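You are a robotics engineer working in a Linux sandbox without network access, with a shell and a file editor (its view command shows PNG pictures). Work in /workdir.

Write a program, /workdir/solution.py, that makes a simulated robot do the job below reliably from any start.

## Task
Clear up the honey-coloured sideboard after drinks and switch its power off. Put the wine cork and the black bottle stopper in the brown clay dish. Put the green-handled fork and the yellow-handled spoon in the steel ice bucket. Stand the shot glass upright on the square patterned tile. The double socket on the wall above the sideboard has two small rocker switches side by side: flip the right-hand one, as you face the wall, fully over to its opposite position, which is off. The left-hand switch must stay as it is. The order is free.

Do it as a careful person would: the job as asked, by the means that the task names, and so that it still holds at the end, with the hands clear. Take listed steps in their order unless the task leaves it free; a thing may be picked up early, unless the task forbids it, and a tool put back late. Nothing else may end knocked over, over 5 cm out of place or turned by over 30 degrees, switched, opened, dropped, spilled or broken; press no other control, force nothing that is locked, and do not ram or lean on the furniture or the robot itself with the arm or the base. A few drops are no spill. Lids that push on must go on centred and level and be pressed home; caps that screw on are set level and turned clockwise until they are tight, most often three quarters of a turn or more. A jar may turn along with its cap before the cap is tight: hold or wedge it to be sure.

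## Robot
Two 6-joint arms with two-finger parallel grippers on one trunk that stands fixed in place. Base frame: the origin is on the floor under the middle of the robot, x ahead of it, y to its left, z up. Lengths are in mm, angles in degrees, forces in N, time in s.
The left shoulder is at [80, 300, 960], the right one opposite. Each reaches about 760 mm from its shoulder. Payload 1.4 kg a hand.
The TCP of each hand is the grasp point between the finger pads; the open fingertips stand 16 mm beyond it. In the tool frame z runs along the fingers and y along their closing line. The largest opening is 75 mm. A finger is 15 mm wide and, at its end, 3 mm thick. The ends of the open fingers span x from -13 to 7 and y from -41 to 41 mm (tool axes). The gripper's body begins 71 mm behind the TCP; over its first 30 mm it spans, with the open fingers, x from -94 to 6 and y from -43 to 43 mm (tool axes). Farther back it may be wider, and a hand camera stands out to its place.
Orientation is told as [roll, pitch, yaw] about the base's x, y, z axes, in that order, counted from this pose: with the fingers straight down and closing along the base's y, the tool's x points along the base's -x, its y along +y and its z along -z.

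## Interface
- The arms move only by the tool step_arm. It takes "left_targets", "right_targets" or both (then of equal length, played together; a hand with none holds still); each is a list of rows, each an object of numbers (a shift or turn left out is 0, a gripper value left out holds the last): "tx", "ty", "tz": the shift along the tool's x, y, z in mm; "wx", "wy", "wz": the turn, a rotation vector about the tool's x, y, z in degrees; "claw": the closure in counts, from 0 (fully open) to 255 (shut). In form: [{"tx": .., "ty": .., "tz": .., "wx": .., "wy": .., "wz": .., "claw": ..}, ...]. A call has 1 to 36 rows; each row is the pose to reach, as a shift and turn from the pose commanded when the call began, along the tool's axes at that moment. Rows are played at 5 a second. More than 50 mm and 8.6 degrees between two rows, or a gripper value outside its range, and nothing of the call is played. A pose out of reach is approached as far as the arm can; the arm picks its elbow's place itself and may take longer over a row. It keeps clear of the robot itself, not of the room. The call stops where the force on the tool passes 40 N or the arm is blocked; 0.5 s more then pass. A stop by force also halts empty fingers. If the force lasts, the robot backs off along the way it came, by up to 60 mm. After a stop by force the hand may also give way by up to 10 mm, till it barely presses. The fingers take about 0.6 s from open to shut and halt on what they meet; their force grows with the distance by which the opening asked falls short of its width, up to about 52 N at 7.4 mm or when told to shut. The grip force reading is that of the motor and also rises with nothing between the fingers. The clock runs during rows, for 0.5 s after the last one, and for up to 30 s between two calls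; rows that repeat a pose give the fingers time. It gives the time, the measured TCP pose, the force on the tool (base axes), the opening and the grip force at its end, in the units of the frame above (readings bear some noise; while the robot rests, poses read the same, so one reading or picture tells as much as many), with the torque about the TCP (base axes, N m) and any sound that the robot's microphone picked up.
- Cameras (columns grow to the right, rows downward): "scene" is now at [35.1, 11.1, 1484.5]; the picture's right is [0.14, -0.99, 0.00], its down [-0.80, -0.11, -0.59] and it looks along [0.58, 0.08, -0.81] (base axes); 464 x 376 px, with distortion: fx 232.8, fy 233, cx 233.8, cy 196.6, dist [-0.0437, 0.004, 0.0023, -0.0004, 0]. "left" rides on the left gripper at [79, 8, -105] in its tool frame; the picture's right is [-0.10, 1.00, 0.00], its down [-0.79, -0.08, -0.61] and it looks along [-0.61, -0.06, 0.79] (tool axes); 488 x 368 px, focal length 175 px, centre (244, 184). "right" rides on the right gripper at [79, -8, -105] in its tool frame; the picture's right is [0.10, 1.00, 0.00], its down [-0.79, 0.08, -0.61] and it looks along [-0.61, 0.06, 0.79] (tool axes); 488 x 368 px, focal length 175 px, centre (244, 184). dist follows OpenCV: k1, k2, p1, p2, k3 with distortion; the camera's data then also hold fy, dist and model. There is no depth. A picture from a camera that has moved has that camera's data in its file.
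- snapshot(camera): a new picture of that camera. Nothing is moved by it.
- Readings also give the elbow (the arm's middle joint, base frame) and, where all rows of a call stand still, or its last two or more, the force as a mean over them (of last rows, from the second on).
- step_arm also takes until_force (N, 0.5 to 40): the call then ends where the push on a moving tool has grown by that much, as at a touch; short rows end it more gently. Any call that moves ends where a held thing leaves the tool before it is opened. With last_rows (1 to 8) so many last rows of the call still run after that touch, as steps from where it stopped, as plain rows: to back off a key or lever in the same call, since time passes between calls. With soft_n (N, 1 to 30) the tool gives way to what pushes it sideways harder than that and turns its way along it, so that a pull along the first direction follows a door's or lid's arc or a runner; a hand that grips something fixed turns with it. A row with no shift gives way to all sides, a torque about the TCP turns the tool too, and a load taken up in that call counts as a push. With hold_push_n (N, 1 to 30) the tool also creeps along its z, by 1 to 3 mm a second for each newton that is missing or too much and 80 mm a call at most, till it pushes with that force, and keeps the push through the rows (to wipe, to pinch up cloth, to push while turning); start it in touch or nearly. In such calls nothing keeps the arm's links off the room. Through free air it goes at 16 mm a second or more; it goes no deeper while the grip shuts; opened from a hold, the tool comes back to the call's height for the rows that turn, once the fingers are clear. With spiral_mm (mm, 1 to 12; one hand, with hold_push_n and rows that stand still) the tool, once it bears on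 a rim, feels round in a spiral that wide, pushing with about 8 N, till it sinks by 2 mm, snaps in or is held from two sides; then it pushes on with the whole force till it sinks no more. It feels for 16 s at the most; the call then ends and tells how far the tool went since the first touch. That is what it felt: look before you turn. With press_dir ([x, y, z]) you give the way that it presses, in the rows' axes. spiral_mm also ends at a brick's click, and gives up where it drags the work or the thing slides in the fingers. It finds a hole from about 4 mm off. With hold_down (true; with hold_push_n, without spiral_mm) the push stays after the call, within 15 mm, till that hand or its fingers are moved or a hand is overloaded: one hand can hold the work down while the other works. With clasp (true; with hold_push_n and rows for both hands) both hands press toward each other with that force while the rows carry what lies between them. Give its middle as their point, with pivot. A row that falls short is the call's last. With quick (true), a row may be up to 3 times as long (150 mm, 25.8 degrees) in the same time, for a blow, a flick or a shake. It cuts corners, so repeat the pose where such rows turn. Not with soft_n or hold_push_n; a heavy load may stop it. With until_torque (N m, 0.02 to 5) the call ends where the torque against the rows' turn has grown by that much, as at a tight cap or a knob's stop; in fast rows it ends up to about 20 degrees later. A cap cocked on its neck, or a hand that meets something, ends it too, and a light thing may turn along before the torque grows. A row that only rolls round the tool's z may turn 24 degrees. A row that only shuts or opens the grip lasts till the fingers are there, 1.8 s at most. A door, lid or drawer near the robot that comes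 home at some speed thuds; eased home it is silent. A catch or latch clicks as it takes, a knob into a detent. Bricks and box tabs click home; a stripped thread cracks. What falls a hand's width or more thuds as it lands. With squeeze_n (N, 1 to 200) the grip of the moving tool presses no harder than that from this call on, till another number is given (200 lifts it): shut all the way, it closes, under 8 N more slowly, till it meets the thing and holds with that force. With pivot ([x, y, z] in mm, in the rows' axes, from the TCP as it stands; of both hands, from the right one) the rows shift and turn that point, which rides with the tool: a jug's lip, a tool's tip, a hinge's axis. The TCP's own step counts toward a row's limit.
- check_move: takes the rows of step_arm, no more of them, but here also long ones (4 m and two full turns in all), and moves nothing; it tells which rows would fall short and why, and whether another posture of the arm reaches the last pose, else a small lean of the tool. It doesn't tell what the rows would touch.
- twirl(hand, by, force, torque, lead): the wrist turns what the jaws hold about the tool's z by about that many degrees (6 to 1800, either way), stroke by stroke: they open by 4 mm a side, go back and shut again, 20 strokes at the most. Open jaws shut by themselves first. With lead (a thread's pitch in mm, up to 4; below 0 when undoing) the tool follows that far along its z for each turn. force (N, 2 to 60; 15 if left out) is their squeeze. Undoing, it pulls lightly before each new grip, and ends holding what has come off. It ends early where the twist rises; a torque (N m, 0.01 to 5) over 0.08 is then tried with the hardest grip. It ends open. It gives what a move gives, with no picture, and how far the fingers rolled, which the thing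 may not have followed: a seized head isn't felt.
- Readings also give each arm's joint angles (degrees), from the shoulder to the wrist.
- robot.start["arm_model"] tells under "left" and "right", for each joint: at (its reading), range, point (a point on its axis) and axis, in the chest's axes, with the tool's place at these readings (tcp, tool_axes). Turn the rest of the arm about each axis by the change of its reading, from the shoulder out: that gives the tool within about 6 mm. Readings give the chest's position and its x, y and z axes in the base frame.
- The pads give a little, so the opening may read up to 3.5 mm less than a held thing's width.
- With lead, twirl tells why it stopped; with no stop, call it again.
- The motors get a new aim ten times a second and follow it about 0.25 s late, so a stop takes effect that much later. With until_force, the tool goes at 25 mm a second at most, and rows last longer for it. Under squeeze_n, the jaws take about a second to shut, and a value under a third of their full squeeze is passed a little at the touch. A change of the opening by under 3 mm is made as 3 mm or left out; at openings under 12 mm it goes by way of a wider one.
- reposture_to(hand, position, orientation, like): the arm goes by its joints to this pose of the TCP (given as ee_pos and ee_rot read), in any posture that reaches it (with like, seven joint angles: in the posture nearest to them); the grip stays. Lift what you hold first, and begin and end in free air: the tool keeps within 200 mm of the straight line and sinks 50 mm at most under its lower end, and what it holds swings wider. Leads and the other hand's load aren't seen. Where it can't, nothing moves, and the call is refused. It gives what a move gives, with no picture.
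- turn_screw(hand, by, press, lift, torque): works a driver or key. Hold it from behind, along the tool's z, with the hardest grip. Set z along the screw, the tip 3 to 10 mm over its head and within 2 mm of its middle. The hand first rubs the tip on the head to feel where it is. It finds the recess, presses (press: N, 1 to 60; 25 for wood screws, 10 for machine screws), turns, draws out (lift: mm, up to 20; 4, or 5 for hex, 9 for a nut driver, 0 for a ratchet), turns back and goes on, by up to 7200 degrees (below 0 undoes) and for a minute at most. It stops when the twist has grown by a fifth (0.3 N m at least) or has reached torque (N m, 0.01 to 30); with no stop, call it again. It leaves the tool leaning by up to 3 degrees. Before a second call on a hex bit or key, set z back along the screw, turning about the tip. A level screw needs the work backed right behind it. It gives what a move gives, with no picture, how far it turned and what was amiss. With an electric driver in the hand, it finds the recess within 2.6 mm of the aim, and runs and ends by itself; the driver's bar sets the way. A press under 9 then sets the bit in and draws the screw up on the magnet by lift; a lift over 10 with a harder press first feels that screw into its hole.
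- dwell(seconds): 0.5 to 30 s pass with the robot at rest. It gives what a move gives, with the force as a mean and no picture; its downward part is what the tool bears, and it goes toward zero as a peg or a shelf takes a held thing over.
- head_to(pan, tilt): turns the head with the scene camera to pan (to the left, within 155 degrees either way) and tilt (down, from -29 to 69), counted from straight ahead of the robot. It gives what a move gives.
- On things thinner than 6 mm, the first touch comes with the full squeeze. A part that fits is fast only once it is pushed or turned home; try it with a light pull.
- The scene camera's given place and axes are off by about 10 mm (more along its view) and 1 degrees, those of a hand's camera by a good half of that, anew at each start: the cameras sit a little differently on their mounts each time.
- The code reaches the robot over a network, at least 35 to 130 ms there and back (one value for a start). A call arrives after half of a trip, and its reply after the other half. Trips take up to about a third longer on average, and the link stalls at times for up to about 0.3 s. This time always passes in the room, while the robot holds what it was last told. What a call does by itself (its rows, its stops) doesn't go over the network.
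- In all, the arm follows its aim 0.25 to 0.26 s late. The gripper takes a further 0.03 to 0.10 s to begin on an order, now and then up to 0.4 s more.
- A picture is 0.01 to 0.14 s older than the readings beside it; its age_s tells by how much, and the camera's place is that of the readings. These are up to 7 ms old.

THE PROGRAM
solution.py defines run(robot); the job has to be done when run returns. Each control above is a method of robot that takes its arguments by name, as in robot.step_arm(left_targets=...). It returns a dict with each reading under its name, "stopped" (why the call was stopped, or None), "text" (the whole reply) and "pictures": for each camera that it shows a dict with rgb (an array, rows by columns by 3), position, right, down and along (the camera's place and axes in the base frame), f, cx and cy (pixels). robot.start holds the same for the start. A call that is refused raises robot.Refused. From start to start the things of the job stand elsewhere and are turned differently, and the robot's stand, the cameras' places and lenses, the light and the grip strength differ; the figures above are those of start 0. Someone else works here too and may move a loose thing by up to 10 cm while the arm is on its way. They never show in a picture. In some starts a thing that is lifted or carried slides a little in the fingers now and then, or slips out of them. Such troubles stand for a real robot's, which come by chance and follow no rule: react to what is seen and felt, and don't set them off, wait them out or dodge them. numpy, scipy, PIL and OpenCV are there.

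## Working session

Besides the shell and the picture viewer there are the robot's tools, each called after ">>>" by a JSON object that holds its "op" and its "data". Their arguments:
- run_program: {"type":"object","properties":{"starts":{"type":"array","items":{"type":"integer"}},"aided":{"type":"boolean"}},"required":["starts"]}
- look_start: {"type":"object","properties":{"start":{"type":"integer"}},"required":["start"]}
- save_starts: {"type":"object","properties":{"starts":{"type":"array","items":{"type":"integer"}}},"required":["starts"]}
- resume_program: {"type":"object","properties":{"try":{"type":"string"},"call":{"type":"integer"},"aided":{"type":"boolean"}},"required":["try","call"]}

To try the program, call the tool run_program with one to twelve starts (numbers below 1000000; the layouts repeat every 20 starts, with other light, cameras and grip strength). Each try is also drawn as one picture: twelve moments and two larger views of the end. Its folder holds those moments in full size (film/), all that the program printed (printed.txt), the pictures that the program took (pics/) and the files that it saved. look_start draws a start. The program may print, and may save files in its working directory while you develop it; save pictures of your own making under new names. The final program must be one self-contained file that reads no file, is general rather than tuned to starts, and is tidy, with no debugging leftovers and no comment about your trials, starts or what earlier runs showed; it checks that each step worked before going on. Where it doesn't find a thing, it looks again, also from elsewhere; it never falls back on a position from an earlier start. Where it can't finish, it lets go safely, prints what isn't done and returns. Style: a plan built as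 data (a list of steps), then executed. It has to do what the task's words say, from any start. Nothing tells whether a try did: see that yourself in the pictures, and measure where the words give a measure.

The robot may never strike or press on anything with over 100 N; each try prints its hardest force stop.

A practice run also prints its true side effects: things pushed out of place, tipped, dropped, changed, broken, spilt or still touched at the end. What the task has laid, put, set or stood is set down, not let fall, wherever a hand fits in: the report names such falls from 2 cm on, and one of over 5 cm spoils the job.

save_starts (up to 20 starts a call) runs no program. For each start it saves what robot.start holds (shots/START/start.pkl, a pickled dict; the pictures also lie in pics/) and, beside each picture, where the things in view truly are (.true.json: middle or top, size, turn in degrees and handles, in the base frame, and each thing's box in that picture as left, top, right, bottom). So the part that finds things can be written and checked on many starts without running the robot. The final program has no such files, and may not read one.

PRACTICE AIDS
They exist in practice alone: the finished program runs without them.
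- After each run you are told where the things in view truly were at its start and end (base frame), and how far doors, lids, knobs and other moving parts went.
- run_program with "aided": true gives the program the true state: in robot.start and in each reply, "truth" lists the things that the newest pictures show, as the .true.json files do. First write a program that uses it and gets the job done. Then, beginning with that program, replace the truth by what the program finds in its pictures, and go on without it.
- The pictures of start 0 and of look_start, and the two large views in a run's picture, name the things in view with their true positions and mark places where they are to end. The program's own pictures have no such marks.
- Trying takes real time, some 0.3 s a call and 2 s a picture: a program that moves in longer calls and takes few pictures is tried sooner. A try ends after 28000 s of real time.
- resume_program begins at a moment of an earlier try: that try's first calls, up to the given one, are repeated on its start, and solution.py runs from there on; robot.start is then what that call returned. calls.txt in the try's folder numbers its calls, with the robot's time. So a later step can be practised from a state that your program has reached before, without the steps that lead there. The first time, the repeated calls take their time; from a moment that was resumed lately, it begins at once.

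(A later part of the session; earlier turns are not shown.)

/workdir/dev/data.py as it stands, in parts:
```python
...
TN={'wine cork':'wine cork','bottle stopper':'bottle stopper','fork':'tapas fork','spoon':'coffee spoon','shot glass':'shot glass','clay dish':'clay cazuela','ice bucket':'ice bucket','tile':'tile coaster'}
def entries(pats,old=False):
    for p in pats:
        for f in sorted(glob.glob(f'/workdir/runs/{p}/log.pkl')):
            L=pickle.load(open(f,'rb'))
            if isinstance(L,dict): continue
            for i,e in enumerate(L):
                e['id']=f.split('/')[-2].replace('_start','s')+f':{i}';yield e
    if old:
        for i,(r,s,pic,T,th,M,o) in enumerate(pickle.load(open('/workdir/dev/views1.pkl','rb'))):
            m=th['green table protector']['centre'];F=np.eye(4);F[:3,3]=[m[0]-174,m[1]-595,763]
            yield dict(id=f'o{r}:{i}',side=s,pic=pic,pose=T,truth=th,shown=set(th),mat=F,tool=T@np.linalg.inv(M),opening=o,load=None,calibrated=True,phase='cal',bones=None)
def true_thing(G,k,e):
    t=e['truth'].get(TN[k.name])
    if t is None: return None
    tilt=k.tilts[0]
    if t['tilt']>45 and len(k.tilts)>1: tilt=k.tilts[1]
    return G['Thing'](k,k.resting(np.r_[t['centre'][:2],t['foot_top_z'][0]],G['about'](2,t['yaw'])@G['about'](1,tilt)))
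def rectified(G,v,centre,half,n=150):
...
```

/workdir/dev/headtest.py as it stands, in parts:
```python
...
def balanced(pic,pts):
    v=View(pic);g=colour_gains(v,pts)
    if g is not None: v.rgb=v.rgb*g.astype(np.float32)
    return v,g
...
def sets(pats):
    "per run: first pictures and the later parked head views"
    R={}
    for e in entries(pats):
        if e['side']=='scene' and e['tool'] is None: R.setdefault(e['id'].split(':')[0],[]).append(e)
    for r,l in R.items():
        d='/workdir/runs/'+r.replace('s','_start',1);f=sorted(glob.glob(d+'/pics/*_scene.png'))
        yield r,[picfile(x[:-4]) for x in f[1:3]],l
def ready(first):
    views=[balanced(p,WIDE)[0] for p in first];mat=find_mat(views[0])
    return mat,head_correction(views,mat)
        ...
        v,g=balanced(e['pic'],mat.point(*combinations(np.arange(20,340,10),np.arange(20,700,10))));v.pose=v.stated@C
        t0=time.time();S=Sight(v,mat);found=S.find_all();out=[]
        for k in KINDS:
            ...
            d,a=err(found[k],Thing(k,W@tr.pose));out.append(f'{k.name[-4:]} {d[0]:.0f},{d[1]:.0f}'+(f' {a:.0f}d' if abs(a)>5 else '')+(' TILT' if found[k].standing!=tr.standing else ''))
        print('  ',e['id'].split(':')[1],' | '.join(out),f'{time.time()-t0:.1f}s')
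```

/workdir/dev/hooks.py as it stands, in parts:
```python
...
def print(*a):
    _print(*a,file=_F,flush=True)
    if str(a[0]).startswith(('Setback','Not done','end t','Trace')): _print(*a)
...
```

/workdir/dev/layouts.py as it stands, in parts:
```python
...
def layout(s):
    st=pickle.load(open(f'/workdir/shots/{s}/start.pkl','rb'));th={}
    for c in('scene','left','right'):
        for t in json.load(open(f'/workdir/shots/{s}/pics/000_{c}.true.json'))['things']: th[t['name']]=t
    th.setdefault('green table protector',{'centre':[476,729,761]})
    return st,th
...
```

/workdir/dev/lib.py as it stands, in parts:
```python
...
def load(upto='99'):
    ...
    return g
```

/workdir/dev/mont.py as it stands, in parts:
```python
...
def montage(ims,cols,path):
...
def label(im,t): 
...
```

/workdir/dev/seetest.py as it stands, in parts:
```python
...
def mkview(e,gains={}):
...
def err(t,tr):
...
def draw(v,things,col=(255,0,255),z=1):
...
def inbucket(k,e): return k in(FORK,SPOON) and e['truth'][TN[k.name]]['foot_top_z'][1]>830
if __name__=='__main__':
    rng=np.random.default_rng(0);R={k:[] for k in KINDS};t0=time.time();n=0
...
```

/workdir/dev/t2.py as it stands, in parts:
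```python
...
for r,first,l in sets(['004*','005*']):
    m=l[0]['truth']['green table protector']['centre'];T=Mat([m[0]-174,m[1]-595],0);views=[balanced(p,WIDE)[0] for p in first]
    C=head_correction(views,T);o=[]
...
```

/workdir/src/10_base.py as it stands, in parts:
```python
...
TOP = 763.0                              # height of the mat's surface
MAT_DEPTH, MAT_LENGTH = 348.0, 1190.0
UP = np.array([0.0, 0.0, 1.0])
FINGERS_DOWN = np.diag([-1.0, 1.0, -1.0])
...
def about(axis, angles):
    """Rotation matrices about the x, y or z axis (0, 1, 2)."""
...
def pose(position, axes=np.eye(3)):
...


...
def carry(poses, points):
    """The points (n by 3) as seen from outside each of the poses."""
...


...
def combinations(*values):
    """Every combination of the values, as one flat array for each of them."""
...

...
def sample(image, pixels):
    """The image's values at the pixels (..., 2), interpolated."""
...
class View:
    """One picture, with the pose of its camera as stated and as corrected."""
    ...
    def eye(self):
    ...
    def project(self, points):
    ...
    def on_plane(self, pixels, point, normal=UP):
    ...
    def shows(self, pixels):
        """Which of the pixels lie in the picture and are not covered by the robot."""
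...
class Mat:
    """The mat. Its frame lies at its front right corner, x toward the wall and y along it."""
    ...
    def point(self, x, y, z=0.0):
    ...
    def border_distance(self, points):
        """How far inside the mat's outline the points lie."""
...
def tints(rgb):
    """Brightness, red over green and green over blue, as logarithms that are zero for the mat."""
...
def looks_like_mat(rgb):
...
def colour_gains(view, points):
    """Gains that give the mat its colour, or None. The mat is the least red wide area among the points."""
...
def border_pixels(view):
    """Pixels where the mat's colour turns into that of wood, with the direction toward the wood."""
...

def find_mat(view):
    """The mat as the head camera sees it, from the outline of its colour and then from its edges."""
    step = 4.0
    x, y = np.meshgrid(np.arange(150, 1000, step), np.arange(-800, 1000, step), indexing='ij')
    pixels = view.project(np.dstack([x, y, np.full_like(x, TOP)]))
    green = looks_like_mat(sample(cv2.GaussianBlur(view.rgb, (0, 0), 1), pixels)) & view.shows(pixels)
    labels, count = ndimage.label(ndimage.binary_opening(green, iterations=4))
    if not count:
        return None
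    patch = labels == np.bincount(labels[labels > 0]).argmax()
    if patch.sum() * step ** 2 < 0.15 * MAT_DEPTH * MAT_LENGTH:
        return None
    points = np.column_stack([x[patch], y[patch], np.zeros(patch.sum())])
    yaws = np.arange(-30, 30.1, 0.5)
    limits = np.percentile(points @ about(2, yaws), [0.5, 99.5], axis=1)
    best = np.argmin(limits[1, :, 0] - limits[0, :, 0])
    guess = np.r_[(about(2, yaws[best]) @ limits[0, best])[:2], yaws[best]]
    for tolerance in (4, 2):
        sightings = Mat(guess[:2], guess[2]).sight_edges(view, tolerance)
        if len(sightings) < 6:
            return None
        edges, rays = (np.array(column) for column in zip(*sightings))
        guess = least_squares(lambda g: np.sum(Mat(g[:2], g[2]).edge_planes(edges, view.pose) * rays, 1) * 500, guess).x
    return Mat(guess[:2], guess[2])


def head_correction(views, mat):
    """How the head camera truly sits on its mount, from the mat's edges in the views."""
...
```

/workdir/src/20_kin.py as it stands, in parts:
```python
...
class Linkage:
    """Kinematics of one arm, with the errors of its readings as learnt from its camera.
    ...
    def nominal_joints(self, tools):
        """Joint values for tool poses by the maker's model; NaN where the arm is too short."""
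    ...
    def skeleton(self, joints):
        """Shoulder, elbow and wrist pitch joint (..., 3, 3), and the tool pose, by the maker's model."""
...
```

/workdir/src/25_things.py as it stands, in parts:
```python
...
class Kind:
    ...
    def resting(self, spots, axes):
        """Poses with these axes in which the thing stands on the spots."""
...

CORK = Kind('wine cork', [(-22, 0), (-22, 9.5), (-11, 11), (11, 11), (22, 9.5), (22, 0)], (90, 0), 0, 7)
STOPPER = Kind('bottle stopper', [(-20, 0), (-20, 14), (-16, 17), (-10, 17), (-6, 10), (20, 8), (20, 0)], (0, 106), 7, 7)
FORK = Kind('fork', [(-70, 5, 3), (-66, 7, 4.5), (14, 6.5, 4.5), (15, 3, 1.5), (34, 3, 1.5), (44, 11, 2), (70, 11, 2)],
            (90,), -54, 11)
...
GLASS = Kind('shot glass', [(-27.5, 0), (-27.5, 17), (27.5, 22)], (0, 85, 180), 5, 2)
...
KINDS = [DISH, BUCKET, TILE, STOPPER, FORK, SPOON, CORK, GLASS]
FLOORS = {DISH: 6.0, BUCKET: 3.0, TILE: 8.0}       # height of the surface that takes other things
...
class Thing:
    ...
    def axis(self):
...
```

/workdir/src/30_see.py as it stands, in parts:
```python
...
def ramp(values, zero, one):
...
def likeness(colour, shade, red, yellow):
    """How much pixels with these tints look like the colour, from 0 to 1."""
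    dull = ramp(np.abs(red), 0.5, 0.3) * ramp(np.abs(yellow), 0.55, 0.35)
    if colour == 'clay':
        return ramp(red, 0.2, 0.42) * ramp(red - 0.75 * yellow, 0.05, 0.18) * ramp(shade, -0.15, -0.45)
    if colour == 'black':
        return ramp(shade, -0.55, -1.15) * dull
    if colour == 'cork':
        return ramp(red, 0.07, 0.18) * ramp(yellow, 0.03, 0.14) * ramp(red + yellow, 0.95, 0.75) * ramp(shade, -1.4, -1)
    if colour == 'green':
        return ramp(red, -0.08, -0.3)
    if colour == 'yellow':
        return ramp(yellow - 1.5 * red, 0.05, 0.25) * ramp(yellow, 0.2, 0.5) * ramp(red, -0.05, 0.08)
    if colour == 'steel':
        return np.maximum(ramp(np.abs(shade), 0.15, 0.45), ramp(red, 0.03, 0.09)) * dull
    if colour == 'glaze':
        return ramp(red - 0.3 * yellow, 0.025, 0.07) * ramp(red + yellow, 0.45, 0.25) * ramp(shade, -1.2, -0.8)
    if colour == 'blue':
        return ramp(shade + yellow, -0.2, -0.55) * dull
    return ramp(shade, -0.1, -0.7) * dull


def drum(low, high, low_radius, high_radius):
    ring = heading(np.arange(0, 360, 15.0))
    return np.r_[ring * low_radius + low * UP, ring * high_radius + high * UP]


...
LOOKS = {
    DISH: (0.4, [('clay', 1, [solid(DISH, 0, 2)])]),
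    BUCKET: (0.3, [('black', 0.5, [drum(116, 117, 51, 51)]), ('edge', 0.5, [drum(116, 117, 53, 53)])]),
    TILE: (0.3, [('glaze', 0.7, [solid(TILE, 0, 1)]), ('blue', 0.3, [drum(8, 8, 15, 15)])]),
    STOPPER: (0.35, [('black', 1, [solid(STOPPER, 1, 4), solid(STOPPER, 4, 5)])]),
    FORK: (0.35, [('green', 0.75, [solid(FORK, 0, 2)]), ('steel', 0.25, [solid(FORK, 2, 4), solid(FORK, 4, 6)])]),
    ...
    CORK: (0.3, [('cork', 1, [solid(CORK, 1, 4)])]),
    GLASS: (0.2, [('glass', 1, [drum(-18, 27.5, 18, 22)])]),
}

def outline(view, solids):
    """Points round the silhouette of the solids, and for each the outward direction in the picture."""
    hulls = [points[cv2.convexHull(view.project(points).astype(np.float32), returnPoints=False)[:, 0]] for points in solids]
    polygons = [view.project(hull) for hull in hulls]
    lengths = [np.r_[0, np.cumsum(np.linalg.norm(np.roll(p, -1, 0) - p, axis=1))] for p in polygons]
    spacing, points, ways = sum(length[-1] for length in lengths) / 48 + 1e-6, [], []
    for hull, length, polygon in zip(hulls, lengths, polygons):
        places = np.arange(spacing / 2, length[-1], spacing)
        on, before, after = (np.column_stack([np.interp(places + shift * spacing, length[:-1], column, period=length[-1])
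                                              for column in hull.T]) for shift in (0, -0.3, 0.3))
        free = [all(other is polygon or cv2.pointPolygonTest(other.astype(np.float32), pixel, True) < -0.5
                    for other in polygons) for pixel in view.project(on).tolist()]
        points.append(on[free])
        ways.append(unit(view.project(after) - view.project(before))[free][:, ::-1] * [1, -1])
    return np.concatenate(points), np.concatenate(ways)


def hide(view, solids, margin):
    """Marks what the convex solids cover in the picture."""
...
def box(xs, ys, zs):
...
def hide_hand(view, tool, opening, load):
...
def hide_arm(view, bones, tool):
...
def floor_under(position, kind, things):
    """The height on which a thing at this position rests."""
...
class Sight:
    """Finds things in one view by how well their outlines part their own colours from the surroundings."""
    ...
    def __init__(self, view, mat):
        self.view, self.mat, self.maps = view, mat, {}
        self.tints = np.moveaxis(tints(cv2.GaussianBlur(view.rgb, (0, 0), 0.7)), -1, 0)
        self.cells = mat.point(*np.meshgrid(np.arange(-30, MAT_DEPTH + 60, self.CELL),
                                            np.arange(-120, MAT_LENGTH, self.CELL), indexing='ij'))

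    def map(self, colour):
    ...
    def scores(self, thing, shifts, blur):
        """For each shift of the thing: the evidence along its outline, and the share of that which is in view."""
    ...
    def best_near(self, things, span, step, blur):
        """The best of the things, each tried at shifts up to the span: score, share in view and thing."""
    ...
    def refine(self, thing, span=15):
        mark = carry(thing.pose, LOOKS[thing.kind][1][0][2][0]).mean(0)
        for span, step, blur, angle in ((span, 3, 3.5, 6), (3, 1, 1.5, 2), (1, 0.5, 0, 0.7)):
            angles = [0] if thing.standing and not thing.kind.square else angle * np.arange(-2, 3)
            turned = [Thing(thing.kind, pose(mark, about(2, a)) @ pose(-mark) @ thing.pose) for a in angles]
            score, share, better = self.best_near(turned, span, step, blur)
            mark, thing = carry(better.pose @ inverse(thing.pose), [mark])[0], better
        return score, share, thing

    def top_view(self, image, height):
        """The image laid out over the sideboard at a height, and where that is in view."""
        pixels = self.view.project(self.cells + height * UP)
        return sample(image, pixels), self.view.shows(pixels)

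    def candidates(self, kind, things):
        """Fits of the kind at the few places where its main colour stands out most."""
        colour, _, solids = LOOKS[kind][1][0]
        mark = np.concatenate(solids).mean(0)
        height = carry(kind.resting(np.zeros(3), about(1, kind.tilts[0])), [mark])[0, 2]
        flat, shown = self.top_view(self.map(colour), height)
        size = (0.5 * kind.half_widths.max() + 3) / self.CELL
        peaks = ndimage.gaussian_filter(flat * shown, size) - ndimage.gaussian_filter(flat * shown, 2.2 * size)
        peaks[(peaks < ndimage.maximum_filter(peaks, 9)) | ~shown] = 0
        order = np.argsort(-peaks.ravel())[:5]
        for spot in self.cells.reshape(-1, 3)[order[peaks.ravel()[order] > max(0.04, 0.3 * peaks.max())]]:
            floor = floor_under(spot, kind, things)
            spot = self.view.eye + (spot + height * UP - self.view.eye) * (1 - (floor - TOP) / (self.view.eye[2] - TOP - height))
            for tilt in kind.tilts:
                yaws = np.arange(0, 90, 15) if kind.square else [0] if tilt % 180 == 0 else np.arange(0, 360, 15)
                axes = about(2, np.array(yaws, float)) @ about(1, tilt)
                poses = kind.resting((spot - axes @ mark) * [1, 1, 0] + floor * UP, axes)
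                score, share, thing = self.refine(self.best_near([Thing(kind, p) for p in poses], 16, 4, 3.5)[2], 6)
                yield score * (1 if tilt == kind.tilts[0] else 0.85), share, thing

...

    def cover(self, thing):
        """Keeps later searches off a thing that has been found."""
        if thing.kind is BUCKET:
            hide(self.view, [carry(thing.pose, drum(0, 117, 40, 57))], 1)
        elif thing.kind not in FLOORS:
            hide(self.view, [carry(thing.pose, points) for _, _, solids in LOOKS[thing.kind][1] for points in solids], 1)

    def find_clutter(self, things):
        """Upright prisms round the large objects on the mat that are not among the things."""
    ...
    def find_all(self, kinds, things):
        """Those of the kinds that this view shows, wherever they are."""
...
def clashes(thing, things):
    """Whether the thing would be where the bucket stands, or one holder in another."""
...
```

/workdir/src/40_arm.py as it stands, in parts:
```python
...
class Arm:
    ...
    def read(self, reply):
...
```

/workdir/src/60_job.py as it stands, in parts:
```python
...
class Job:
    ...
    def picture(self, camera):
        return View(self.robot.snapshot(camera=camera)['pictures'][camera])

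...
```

```bash
cd /workdir && python3 - <<'E'
p='/workdir/src/10_base.py';s=open(p).read()
a=s.index('def find_mat(');b=s.index('    for tolerance in (4, 2):')
s=s[:a]+'''def densest(values, width):
    """How many of the values lie in the fullest stretch of this width, and the middle of that."""
    values = np.sort(np.r_[values, 0])
    counts = np.searchsorted(values, values + width) - np.arange(len(values))
    return counts.max(), values[counts.argmax()] + width / 2


def find_mat(view):
    """The mat as the head camera sees it, or None: two long edges at the right distance, and its right end."""
    pixels, outward = border_pixels(view)
    if len(pixels) < 100:
        return None
    points = view.on_plane(pixels, TOP * UP)
    ways = view.on_plane(pixels + outward, TOP * UP) - points
    fits = []
    for yaw in np.arange(-30, 30.1, 0.5):
        (x, y, _), (backward, leftward, _) = (points @ about(2, yaw)).T, (ways @ about(2, yaw)).T
        count, front = densest(x - MAT_DEPTH * (backward > 0), 12)
        end = densest(y[(leftward < 0) & (x > front + 20) & (x < front + MAT_DEPTH - 20)], 12)[1]
        fits.append((count, *about(2, yaw)[:2, :2] @ [front, end], yaw))
    guess = np.array(max(fits)[1:])
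'''+s[b:]
open(p,'w').write(s)
p='/workdir/dev/headtest.py';s=open(p).read()
s=s.replace("found=S.find_all();out=[]","found=S.find_all(FLOORS,{});cl=S.find_clutter(found);hide(v,cl,2);found=S.find_all([k for k in KINDS if k not in FLOORS],found);out=[]")
s=s.replace("        print('  ',e['id']","        if e is l[-1]: ims.append(label(draw(v,found.values(),z=1)[100:330],r))\n        print('  ',e['id']")
s+="  montage(ims,3,'/workdir/view/m.png')\n"
open(p,'w').write(s)
E
cd dev; python3 headtest.py '004*' '005*'
```

```text
004s0 mat [-10.08  -6.8 ] 0.4 corr [ 8.89  4.29 -8.62] [ 0.35 -0.71  0.17]
   1 dish 3,-1 | cket 0,1 | tile 0,-1 | pper -1,0 | fork 1,-1 | poon 0,2 | cork 194,541 79d | lass 3,1 1.4s
   18 dish 2,-1 | cket 1,-0 | tile 1,-1 | pper -1,0 | fork 1,-1 | poon 0,1 | cork 252,151 -83d | lass 3,1 1.4s
   23 dish 3,-1 | cket 2,-0 | tile 1,-1 | pper -1,0 | fork in | poon 0,1 | cork 194,541 79d | lass 3,1 1.3s
   28 dish 2,-1 | cket 3,-2 | tile 1,-1 | pper -0,0 | fork in | poon in | cork 253,147 -84d | lass 4,1 1.3s
   31 dish 2,-1 | cket 2,-0 | tile 0,-1 | pper -0,0 | fork in | poon in | cork 252,151 -83d | lass 4,1 1.3s
   34 dish 2,-1 | cket 3,-2 | tile 0,-0 | pper 0,1 | fork in | poon in | cork 253,147 86d | lass 4,1 1.2s
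   37 dish 2,-1 | cket 3,-2 | tile 1,0 | pper -0,1 | fork in | poon in | cork 252,147 86d | lass 4,1 1.2s
   42 dish 1,-0 | cket 3,-2 | tile 0,-0 | pper -0,1 | fork in | poon in | cork 6,-0 7d | lass 4,1 1.2s
   47 dish 2,0 | cket 3,-2 | tile 3,0 | pper -0,1 | fork in | poon in | cork 6,-1 | lass 4,1 1.3s
   59 dish 2,1 | cket 3,-2 | tile 3,1 | pper -0,1 | fork in | poon in | cork 5,-1 | lass 2,0 1.3s
   64 dish 1,0 | cket 2,-0 | tile 3,0 | pper 1,-3 | fork in | poon in | cork 6,-0 10d | lass 4,1 1.2s
005s17 mat [1.21 7.22] -0.9 corr [-10.16  -0.69   4.73] [-0.06  0.78 -0.22]
   1 dish 1,-0 | cket -4,-2 | tile 0,-2 | pper -1,2 | fork 1,1 | poon 0,-4 | cork 1,0 | lass 278,51 -54d TILT 1.3s
005s2 mat [-6.05  6.92] 0.0 corr [ 1.07  1.21 -0.88] [ 0.07 -0.06  0.  ]
   0 dish 0,0 | cket -2,-5 | tile 3,-3 | pper -1,0 | fork 1,0 | poon -1,-2 | cork 253,630 85d | lass 2,-2 1.2s
005s5 mat [-15.47  11.06] -0.6 corr [-6.47 18.44  3.16] [ 1.23  0.5  -0.19]
   1 dish 1,-2 | cket -5,-5 | tile -1,-5 | pper -2,-1 | fork 1,51 180d | poon -0,1 | cork 0,-0 6d | lass 1,-4 1.2s
005s6 mat [10.89 -8.11] -0.5 corr [ -3.34 -14.92  -8.09] [-0.88 -0.12  0.04]
   1 dish 2,2 | cket -0,-4 | tile 3,0 | pper -1,2 | fork -0,-1 | poon -1,1 | cork -6,7 TILT | lass 74,-308 43d TILT 1.2s
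   18 dish 2,2 | cket -0,-4 | tile 3,0 | pper -1,2 | fork -0,-0 | poon -3,0 | cork -6,7 TILT | lass 74,-309 43d TILT 1.3s
   21 dish 2,2 | cket -0,-4 | tile 3,1 | pper -1,2 | fork -0,2 | poon -1,1 | cork -6,7 TILT | lass 74,-308 42d TILT 1.2s
   26 dish 2,2 | cket -0,-2 | tile 3,1 | pper -1,2 | fork in | poon -3,1 | cork -6,7 TILT | lass 73,-309 43d TILT 1.0s
   29 dish 2,2 | cket -1,-1 | tile 3,1 | pper -1,3 | fork in | poon -4,-0 | cork -6,7 TILT | lass 74,-309 42d TILT 1.0s
   34 dish 2,2 | cket 1,-2 | tile 2,-0 | pper -1,3 | fork in | poon in | cork -6,7 TILT | lass 72,-309 44d TILT 1.3s
   39 dish 3,2 | cket 2,-2 | tile 3,1 | pper 2,-4 | fork in | poon FALSE | cork -6,7 TILT | lass 75,-309 45d TILT 1.1s
   44 dish 2,2 | cket 2,-2 | tile 3,1 | pper 2,-4 | fork in | poon in | cork 1,-5 | lass 75,-309 42d TILT 1.0s
   49 dish 2,2 | cket 2,-2 | tile 3,1 | pper 1,-4 | fork in | poon in | cork 1,-5 | lass -41,-297 45d TILT 1.3s
   53 dish 2,2 | cket 1,-1 | tile 3,0 | pper 1,-4 | fork in | poon in | cork 1,-5 | lass 0,2 1.0s
005s8 mat [-8.72 -7.16] -0.5 corr [9.78 1.   1.82] [ 0.02 -0.64  0.14]
   1 dish 1,-1 | cket -0,1 | tile 2,-1 | pper 0,-0 | fork -0,-3 | poon MISS | cork -7,3 TILT | lass 4,1 1.4s
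   18 dish 1,-1 | cket -0,1 | tile 2,-1 | pper 0,-0 | fork -0,-3 | poon MISS | cork -7,3 TILT | lass 4,0 1.4s
   23 dish 1,-1 | cket 2,-5 | tile 2,-1 | pper 0,-0 | fork in | poon 0,-1 | cork -7,3 TILT | lass 4,1 1.3s
   28 dish 2,-1 | cket -0,-4 | tile 2,-1 | pper 0,-0 | fork in | poon in | cork -7,3 TILT | lass 4,0 1.3s
   33 dish 2,-1 | cket 2,-5 | tile 2,-1 | pper 3,-4 | fork in | poon in | cork -7,3 TILT | lass 4,0 1.3s
   36 dish 2,-1 | cket -0,1 | tile 2,-1 | pper 3,-4 | fork in | poon in | cork 1,0 | lass 4,0 1.3s
   41 dish 0,-1 | cket 2,-5 | tile 2,-1 | pper 2,-2 | fork in | poon in | cork 5,1 | lass 4,0 1.3s
   46 dish 1,-1 | cket -0,0 | tile 5,-0 | pper 3,-3 | fork in | poon in | cork 6,1 | lass -7,-5 1.3s
   50 dish 0,-1 | cket 0,-4 | tile 5,-0 | pper 3,-3 | fork in | poon in | cork 5,0 | lass -8,-5 1.3s
```

```bash
cd /workdir/dev && cat > t3.py <<'E'
from headtest import *
ims=[]
for r,first,l in sets(sys.argv[1:]):
    mat,C=ready(first);e=l[min(1,len(l)-1)]
    v,g=balanced(e['pic'],mat.point(*combinations(np.arange(20,340,10),np.arange(20,700,10))));v.pose=v.stated@C
    S=Sight(v,mat);found=S.find_all(FLOORS,{});cl=S.find_clutter(found);hide(v,cl,2);found=S.find_all([k for k in KINDS if k not in FLOORS],found)
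    c=v.project(mat.point(170,330)).astype(int);z=3
    ims.append(label(draw(v,found.values(),z=z)[(c[1]-52)*z:(c[1]+48)*z,max(c[0]-120,0)*z:(c[0]+100)*z],r))
montage(ims,2,'/workdir/view/m.png')
E
python3 t3.py '004*' '005*'
```

```text
(no output)
```

View /workdir/view/m.png

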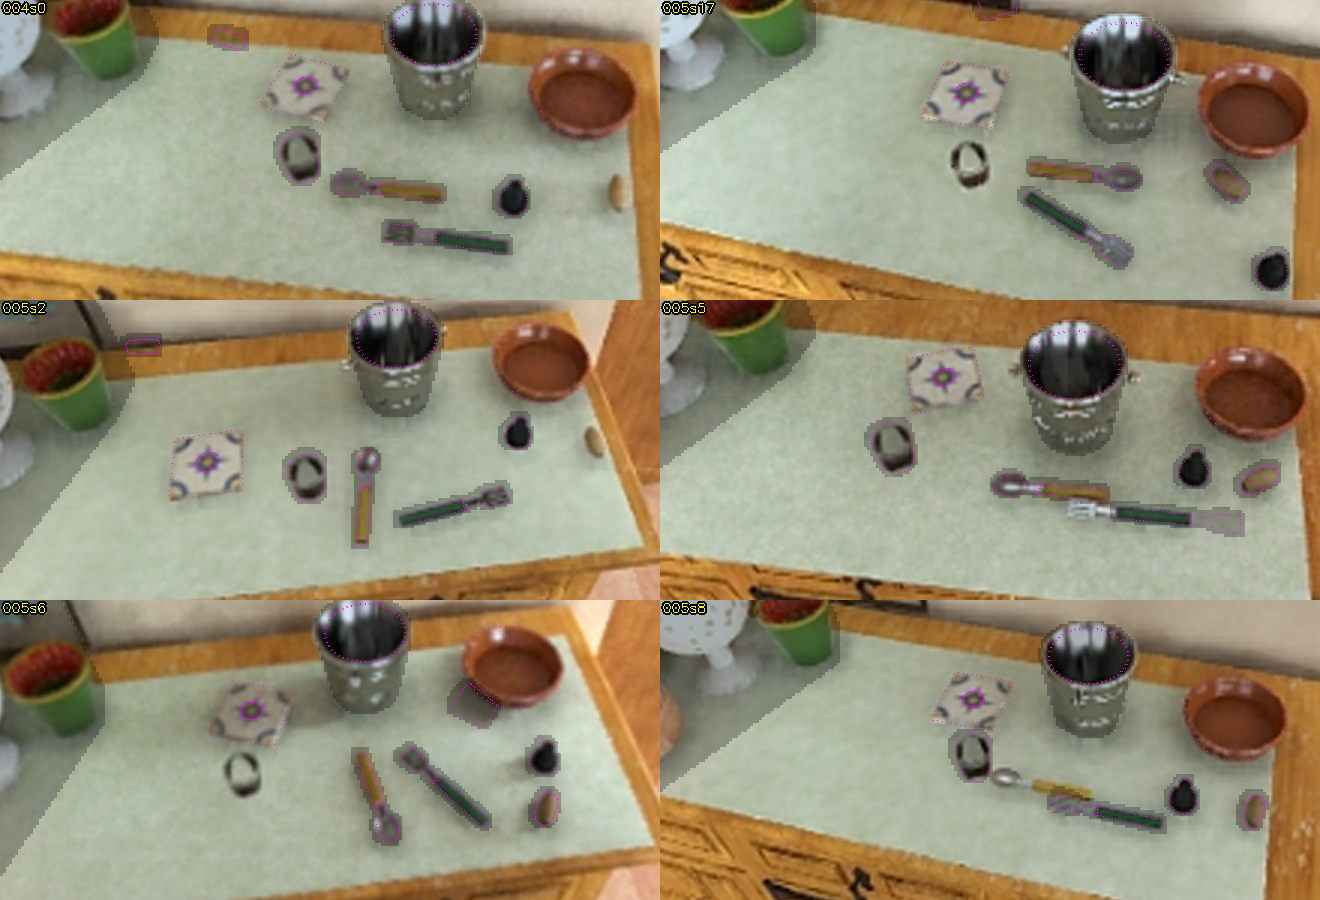

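```bash
cd /workdir/dev && cat > t4.py <<'E'
from seetest import *
P=lambda x:np.percentile(np.concatenate(x),[3,25,50,75,97],axis=0).T.round(2).tolist()
D={};ims={GLASS:[],CORK:[],FORK:[],STOPPER:[]};seen=set()
for e in entries(['004*','005*'],True):
    if e['phase']=='switch' or not (e['side']=='scene' or e['calibrated']): continue
    v,mat=mkview(e);t=tints(cv2.GaussianBlur(v.rgb,(0,0),.7));H=e['side']=='scene'
    def add(n,pts):
        px=v.project(pts);px=px[v.shows(px)];D.setdefault((n,H),[]).append(sample(t,px))
    if not H: add('wood',mat.point(*combinations([362,375,390],np.arange(0,600,20))));add('woodR',mat.point(*combinations(np.arange(20,200,10),[-12])))
    for k in ims:
        tr=true_thing(G,k,e)
        if tr is None or TN[k.name] not in e['shown'] or (e['load'] and e['load'][0]==k.name) or inbucket(k,e) or (not H and np.linalg.norm(tr.position-v.eye)>330): continue
        if k is CORK and not H: add('cork',carry(tr.pose,box([-4,0,4],[-4,0,4],[-14,-7,0,7,14])))
        c=tr.position+(50*tr.axis if k is FORK else 0)
        if v.shows(v.project(c)[None])[0]:
            key=(e['id'].split(':')[0],k.name,H,tuple((c//30).tolist()),0 if H else tuple((v.eye//80).tolist()))
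            if key in seen: continue
            seen.add(key);im,_,el=rectified(G,v,c,48,76);ims[k].append((H,e['id'][0]!='o',el,im))
for k,x in D.items(): x=[np.c_[a,a[:,1]+a[:,2],a[:,2]-a[:,1]] for a in x];print(k,P(x))
out=[]
for k,l in ims.items():
    l.sort(key=lambda x:x[:3]);n={GLASS:48,CORK:32,FORK:16,STOPPER:16}[k]
    if k is STOPPER:l=[x for x in l if x[1]]
    out+=[l[i][3] for i in np.linspace(0,len(l)-1,n).astype(int)]
montage(out,16,'/workdir/view/m.png')
E
python3 t4.py
```

```text
('wood', False) [[-1.47, -0.64, -0.48, -0.31, 0.04], [0.01, 0.1, 0.38, 0.44, 0.66], [-0.13, 0.04, 0.36, 0.63, 0.74], [-0.1, 0.13, 0.84, 1.05, 1.21], [-0.4, -0.12, 0.02, 0.21, 0.3]]
('woodR', False) [[-0.6, -0.46, -0.33, -0.22, 0.1], [0.19, 0.33, 0.38, 0.43, 0.5], [-0.0, 0.28, 0.46, 0.59, 0.69], [0.2, 0.61, 0.86, 1.02, 1.16], [-0.19, -0.05, 0.06, 0.15, 0.28]]
('cork', False) [[-0.73, -0.43, -0.25, -0.12, 0.07], [0.19, 0.21, 0.23, 0.26, 0.33], [0.17, 0.2, 0.23, 0.26, 0.34], [0.37, 0.42, 0.45, 0.52, 0.67], [-0.08, -0.02, -0.0, 0.01, 0.04]]
```

View /workdir/view/m.png

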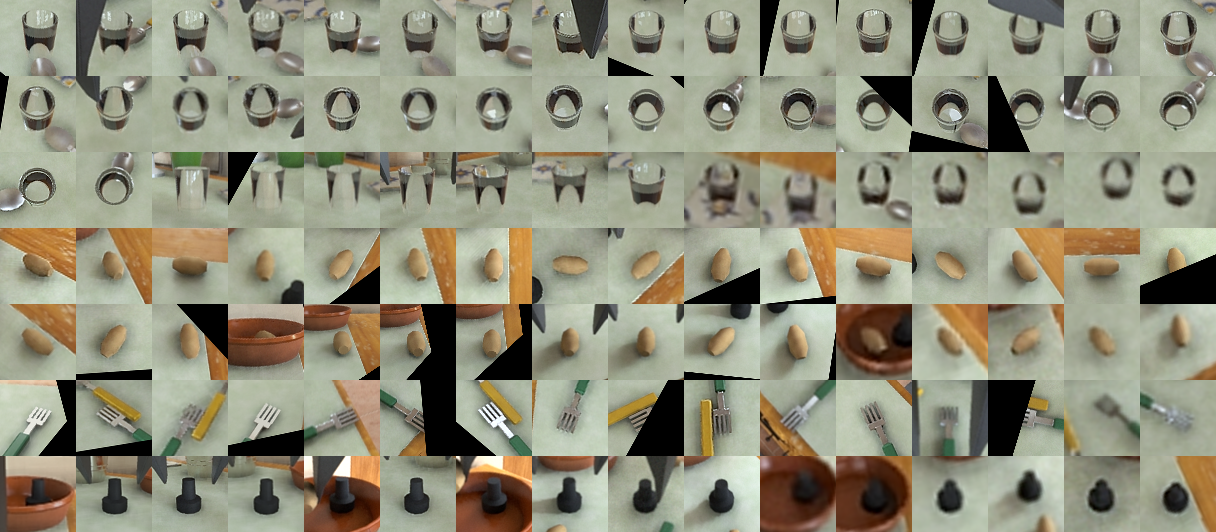

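```bash
cd /workdir && python3 - <<'E'
p='/workdir/src/25_things.py';s=open(p).read()
s=s.replace("[(-22, 0), (-22, 9.5), (-11, 11), (11, 11), (22, 9.5), (22, 0)]","[(-22, 0), (-22, 6), (-10, 11), (10, 11), (22, 6), (22, 0)]")
open(p,'w').write(s)
p='/workdir/src/30_see.py';s=open(p).read()
a=s.index("    if colour == 'cork':");b=s.index("def drum(")
s=s[:a]+'''    if colour == 'cork':
        tan = ramp(red, 0.06, 0.16) * ramp(yellow, 0.04, 0.14) * ramp(red + yellow, 0.8, 0.6) * ramp(shade, -1.4, -1)
        return ndimage.grey_opening(tan, 3)
    if colour == 'green':
        return ramp(red, -0.08, -0.3)
    if colour == 'yellow':
        return ramp(yellow - 1.5 * red, 0.05, 0.25) * ramp(yellow, 0.2, 0.5) * ramp(red, -0.05, 0.08)
    if colour == 'steel':
        return ramp(np.hypot(shade / 3, np.hypot(red, np.minimum(yellow, 0))), 0.03, 0.09) * dull
    if colour == 'glaze':
        return ramp(red - 0.3 * yellow, 0.025, 0.07) * ramp(red + yellow, 0.45, 0.25) * ramp(shade, -1.2, -0.8)
    if colour == 'blue':
        return ramp(shade + yellow, -0.2, -0.55) * dull
    if colour == 'clear':
        return ramp(shade, -0.7, -0.1)
    return ramp(shade, -0.05, -0.6)


'''+s[b:]
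s=s.replace("GLASS: (0.2, [('glass', 1, [drum(-18, 27.5, 18, 22)])]),","GLASS: (0.2, [('dark', 0.7, [drum(-18, 27.5, 18, 22)]), ('clear', 0.3, [drum(-5, 12, 10, 10)])]),")
s=s.replace('''        self.tints = np.moveaxis(tints(cv2.GaussianBlur(view.rgb, (0, 0), 0.7)), -1, 0)
''','''        smooth = cv2.GaussianBlur(view.rgb, (0, 0), 0.7)
        self.tints = np.moveaxis(tints(smooth), -1, 0)
        bare, size = looks_like_mat(smooth) & ~view.hidden, int(100 * view.focal[0] / max(view.eye[2] - TOP, 150))
        lighting, cover = (ndimage.uniform_filter(part, size) for part in (self.tints[0] * bare, 1.0 * bare))
        self.tints[0] -= lighting / (cover + 0.05)
''')
a=s.index("    def candidates(");b=s.index("    def cover(")
s=s[:a]+'''    def likely_spots(self, kind):
        """The few points where the kind's main colour stands out most."""
        height = carry(kind.resting(np.zeros(3), about(1, kind.tilts[0])), [main_mark(kind)])[0, 2]
        pixels = self.view.project(self.cells + height * UP)
        shown = self.view.shows(pixels)
        flat = sample(self.map(LOOKS[kind][1][0][0]), pixels) * shown
        size = (0.5 * kind.half_widths.max() + 3) / self.CELL
        peaks = ndimage.gaussian_filter(flat, size) - ndimage.gaussian_filter(flat, 2.2 * size)
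        peaks = (peaks * (peaks == ndimage.maximum_filter(peaks, 9)) * shown * self.plausibility(self.cells)).ravel()
        order = np.argsort(-peaks)[:6]
        return self.cells.reshape(-1, 3)[order[peaks[order] > max(0.03, 0.25 * peaks.max())]] + height * UP

    def plausibility(self, points):
        return 0.5 + 0.5 * ramp(self.mat.border_distance(points), -15, 5)

    def fits_at(self, kind, spot, things):
        """For each way in which the kind can rest, its best fit near the spot: score, share in view and thing."""
        floor = floor_under(spot, kind, things)
        for tilt in kind.tilts:
            yaws = np.arange(0, 90, 15) if kind.square else [0] if tilt % 180 == 0 else np.arange(0, 360, 15)
            axes = about(2, np.array(yaws, float)) @ about(1, tilt)
            poses = kind.resting((spot - axes @ main_mark(kind)) * [1, 1, 0] + floor * UP, axes)
            score, share, thing = self.refine(self.best_near([Thing(kind, p) for p in poses], 16, 4, 3.5)[2], 6)
            yield score * (1 if tilt == kind.tilts[0] else 0.8) * self.plausibility(thing.position), share, thing

    def find(self, kind, things, spots=None):
        fits = [(score * min(share, 0.8), thing) for spot in (self.likely_spots(kind) if spots is None else spots)
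                for score, share, thing in self.fits_at(kind, spot, things)
                if score >= LOOKS[kind][0] and share > 0.45 and not clashes(thing, things)]
        return max(fits, key=lambda fit: fit[0])[1] if fits else None

'''+s[b:]
a=s.index("    def top_view(");b=s.index("    def likely_spots(")
s=s[:a]+s[b:]
s=s.replace("mark = carry(thing.pose, LOOKS[thing.kind][1][0][2][0]).mean(0)","mark = carry(thing.pose, [main_mark(thing.kind)])[0]")
s=s.replace("carry(thing.pose, LOOKS[thing.kind][1][0][2][0]).mean(0)","carry(thing.pose, [main_mark(thing.kind)])[0]")
s=s.replace('''def outline(view''','''def main_mark(kind):
    return np.concatenate(LOOKS[kind][1][0][2]).mean(0)


def outline(view''')
s=s.replace("for _, _, solids in LOOKS[thing.kind][1] for points in solids], 1)","for _, _, solids in LOOKS[thing.kind][1] for points in solids], 0)")
open(p,'w').write(s)
E
cat > dev/headtest.py <<'E'
from seetest import *
import json
from multiprocessing import Pool
def picfile(p):
    j=json.load(open(p+'.json'));j['rgb']=cv2.imread(p+'.png')[...,::-1].copy();return j
def balanced(pic,pts,prep=None):
    v=View(pic)
    if prep: prep(v)
    g=colour_gains(v,pts)
    if g is not None: v.rgb=v.rgb*g.astype(np.float32)
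    return v,g
WIDE=box(np.arange(350,750,10),np.arange(-300,700,10),[TOP])
def sets(pats):
    R={}
    for e in entries(pats):
        if e['side']=='scene' and e['tool'] is None: R.setdefault(e['id'].split(':')[0],[]).append(e)
    for r,l in R.items():
        d='/workdir/runs/'+r.replace('s','_start',1);f=sorted(glob.glob(d+'/pics/*_scene.png'))
        yield r,[picfile(x[:-4]) for x in f[1:3]],l
def tmat(th):
    m=th.get('green table protector',{'centre':[476,729]})['centre'];return Mat([m[0]-174,m[1]-595],0)
def cases(pats,shots=True):
    for r,first,l in sets(pats):
        T=tmat(l[0]['truth']);C=head_correction([balanced(p,WIDE)[0] for p in first],T);last=None
        for e in l:
            key=[(n,np.round(np.array(t['centre'])/8).tolist()) for n,t in sorted(e['truth'].items()) if n in TN.values()]
            if key==last: continue
            last=key;v,g=balanced(e['pic'],T.point(*combinations(np.arange(20,340,10),np.arange(20,700,10))));v.pose=v.stated@C
            yield e['id'],v,T,e
    if not shots: return
    from layouts import layout
    for s in sorted(map(int,os.listdir('/workdir/shots'))):
        st,th=layout(s);T=tmat(th)
        def prep(v):
            for side in('left','right'):
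                L=Linkage(st,side);tool=pose(st[side+'_ee_pos'],Rotation.from_euler('xyz',st[side+'_ee_rot'],degrees=True).as_matrix()@FINGERS_DOWN)
                hide_hand(v,tool,75,None);hide_arm(v,L.skeleton(L.nominal_joints(tool))[0],tool)
            v.hidden=ndimage.binary_dilation(v.hidden,iterations=6)
        v,g=balanced(st['pictures']['scene'],T.point(*combinations(np.arange(20,340,10),np.arange(20,700,10))),prep)
        if g is None: continue
        v.pose=v.stated@head_correction([v],T);yield f'shot{s}',v,T,dict(truth=th)
def one(c):
    i,v,mat,e=c;S=Sight(v,mat);R=[]
    vis={k:S.scores(t,np.zeros((1,3)),0)[1][0] for k in KINDS for t in [true_thing(G,k,e)] if t}
    found=S.find_all(FLOORS,{});hide(v,S.find_clutter(found),2)
    for k in KINDS:
        tr=true_thing(G,k,e);gone=tr is None or inbucket(k,e)
        if k in FLOORS: v2=View.__new__(View);v2.__dict__=dict(v.__dict__,hidden=v.hidden&~ndimage.binary_dilation(0*v.hidden>0));
        F=[(sc,sh,t) for sp in S.likely_spots(k) for sc,sh,t in S.fits_at(k,sp,found) if sh>.45 and not clashes(t,found)] if k not in FLOORS else []
        near=lambda t:not gone and np.linalg.norm((t.position-tr.position)[:2])<(70 if k.flat else 25)
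        good=max([f[0] for f in F if near(f[2])],default=0);bad=max([f[0] for f in F if not near(f[2])],default=0)
        if k not in FLOORS:
            t=S.find(k,found)
            if t: found[k]=t;S.cover(t)
        t=found.get(k);what='ok';d,a=np.zeros(3),0
        if t and not near(t): what='FALSE'
        elif not t: what='MISS' if not gone and vis[k]>.8 else 'none'
        else:
            d,a=err(t,tr)
            what='TILT' if t.standing!=tr.standing or (t.standing and t.axis[2]*tr.axis[2]<0) else 'FLIP' if abs(a)>90 else 'ok'
        R.append((k.name,i,what,good if not gone and vis[k]>.8 else np.nan,bad,np.hypot(*d[:2]),abs(a)))
    c=v.project(mat.point(170,300)).astype(int);z=2
    return R,label(draw(v,found.values(),z=z)[max(c[1]-55,0)*z:(c[1]+50)*z,max(c[0]-110,0)*z:(c[0]+100)*z],i)
if __name__=='__main__':
    with Pool(2) as p: out=p.map(one,list(cases(sys.argv[1:] or ['004*','005*'])))
    P=lambda x,p:np.nanpercentile(x,p).round(2);print(len(out))
    for k in KINDS:
        r=[x for R,_ in out for x in R if x[0]==k.name];ok=np.array([x[5:] for x in r if x[2]=='ok']);A=np.array([x[3:5] for x in r])
        print(k.name.ljust(15),len(ok),'true',P(A[:,0],[2,10,50]),'false',P(A[:,1],[50,95,100]),'d',P(ok[:,0],[50,95,100]),'a',P(ok[:,1],[50,95]),' '.join(f'{x[1]}:{x[2]}' for x in r if x[2] not in('ok','none'))[:330])
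    bad=[im for R,im in out if any(x[2] not in('ok','none') for x in R)]
    if bad: montage(bad[::max(len(bad)//12,1)][:12],3,'/workdir/view/m.png')
E
```

```text
(no output)
```

>>> {"op": "save_starts", "data": {"starts": [20,21,22,23,24,25,26,27,28,29,30,31,32,33,34,35,36,37,38,39]}}

```text
shots/20: start.pkl, pics/000_scene.true.json, pics/000_right.true.json, pics/000_left.true.json
shots/21: start.pkl, pics/000_scene.true.json, pics/000_right.true.json, pics/000_left.true.json
shots/22: start.pkl, pics/000_scene.true.json, pics/000_right.true.json, pics/000_left.true.json
shots/23: start.pkl, pics/000_scene.true.json, pics/000_right.true.json, pics/000_left.true.json
shots/24: start.pkl, pics/000_scene.true.json, pics/000_right.true.json, pics/000_left.true.json
shots/25: start.pkl, pics/000_scene.true.json, pics/000_right.true.json, pics/000_left.true.json
shots/26: start.pkl, pics/000_scene.true.json, pics/000_right.true.json, pics/000_left.true.json
shots/27: start.pkl, pics/000_scene.true.json, pics/000_right.true.json, pics/000_left.true.json
shots/28: start.pkl, pics/000_scene.true.json, pics/000_right.true.json, pics/000_left.true.json
shots/29: start.pkl, pics/000_scene.true.json, pics/000_right.true.json, pics/000_left.true.json
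shots/30: start.pkl, pics/000_scene.true.json, pics/000_right.true.json, pics/000_left.true.json
shots/31: start.pkl, pics/000_scene.true.json, pics/000_right.true.json, pics/000_left.true.json
shots/32: start.pkl, pics/000_scene.true.json, pics/000_right.true.json, pics/000_left.true.json
shots/33: start.pkl, pics/000_scene.true.json, pics/000_right.true.json, pics/000_left.true.json
shots/34: start.pkl, pics/000_scene.true.json, pics/000_right.true.json, pics/000_left.true.json
shots/35: start.pkl, pics/000_scene.true.json, pics/000_right.true.json, pics/000_left.true.json
shots/36: start.pkl, pics/000_scene.true.json, pics/000_right.true.json, pics/000_left.true.json
shots/37: start.pkl, pics/000_scene.true.json, pics/000_right.true.json, pics/000_left.true.json
shots/38: start.pkl, pics/000_scene.true.json, pics/000_right.true.json, pics/000_left.true.json
shots/39: start.pkl, pics/000_scene.true.json, pics/000_right.true.json, pics/000_left.true.json
```

```bash
cd /workdir/dev && ls ../shots | wc -l && time python3 headtest.py 2>&1 | grep -v -i warn | tail -20
```

```text
40
65
clay dish       60 true [0. 0. 0.] false [0. 0. 0.] d [1.58 3.61 8.6 ] a [0. 0.] shot27:FALSE
ice bucket      62 true [0. 0. 0.] false [0. 0. 0.] d [2.24 4.27 5.66] a [0. 0.] shot28:MISS
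tile            51 true [0. 0. 0.] false [0. 0. 0.] d [2.24 4.29 8.56] a [0.4  2.15] shot1:FALSE
bottle stopper  61 true [0.59 0.7  0.8 ] false [0.23 0.71 0.91] d [1.58 4.24 4.95] a [0. 0.] shot7:FALSE shot27:FALSE
fork            45 true [0.62 0.66 0.73] false [0.   0.   0.39] d [ 1.51  3.36 48.06] a [0.7 1.3] shot3:FLIP shot32:FLIP
spoon           47 true [0.37 0.49 0.66] false [0.13 0.21 0.22] d [2.29 6.71 7.05] a [0.7 2. ] shot22:FLIP shot38:MISS
wine cork       60 true [0.12 0.67 0.77] false [0.28 0.51 0.85] d [2.5  4.63 6.  ] a [ 3.85 10.72] shot7:FALSE shot27:FALSE shot35:FALSE
shot glass      53 true [0.25 0.38 0.51] false [0.2  0.26 0.34] d [3.81 6.35 8.28] a [0. 0.] shot24:FALSE shot27:FALSE shot28:FALSE shot38:FALSE
real	1m31.357s
user	2m46.632s
sys	0m0.832s
```

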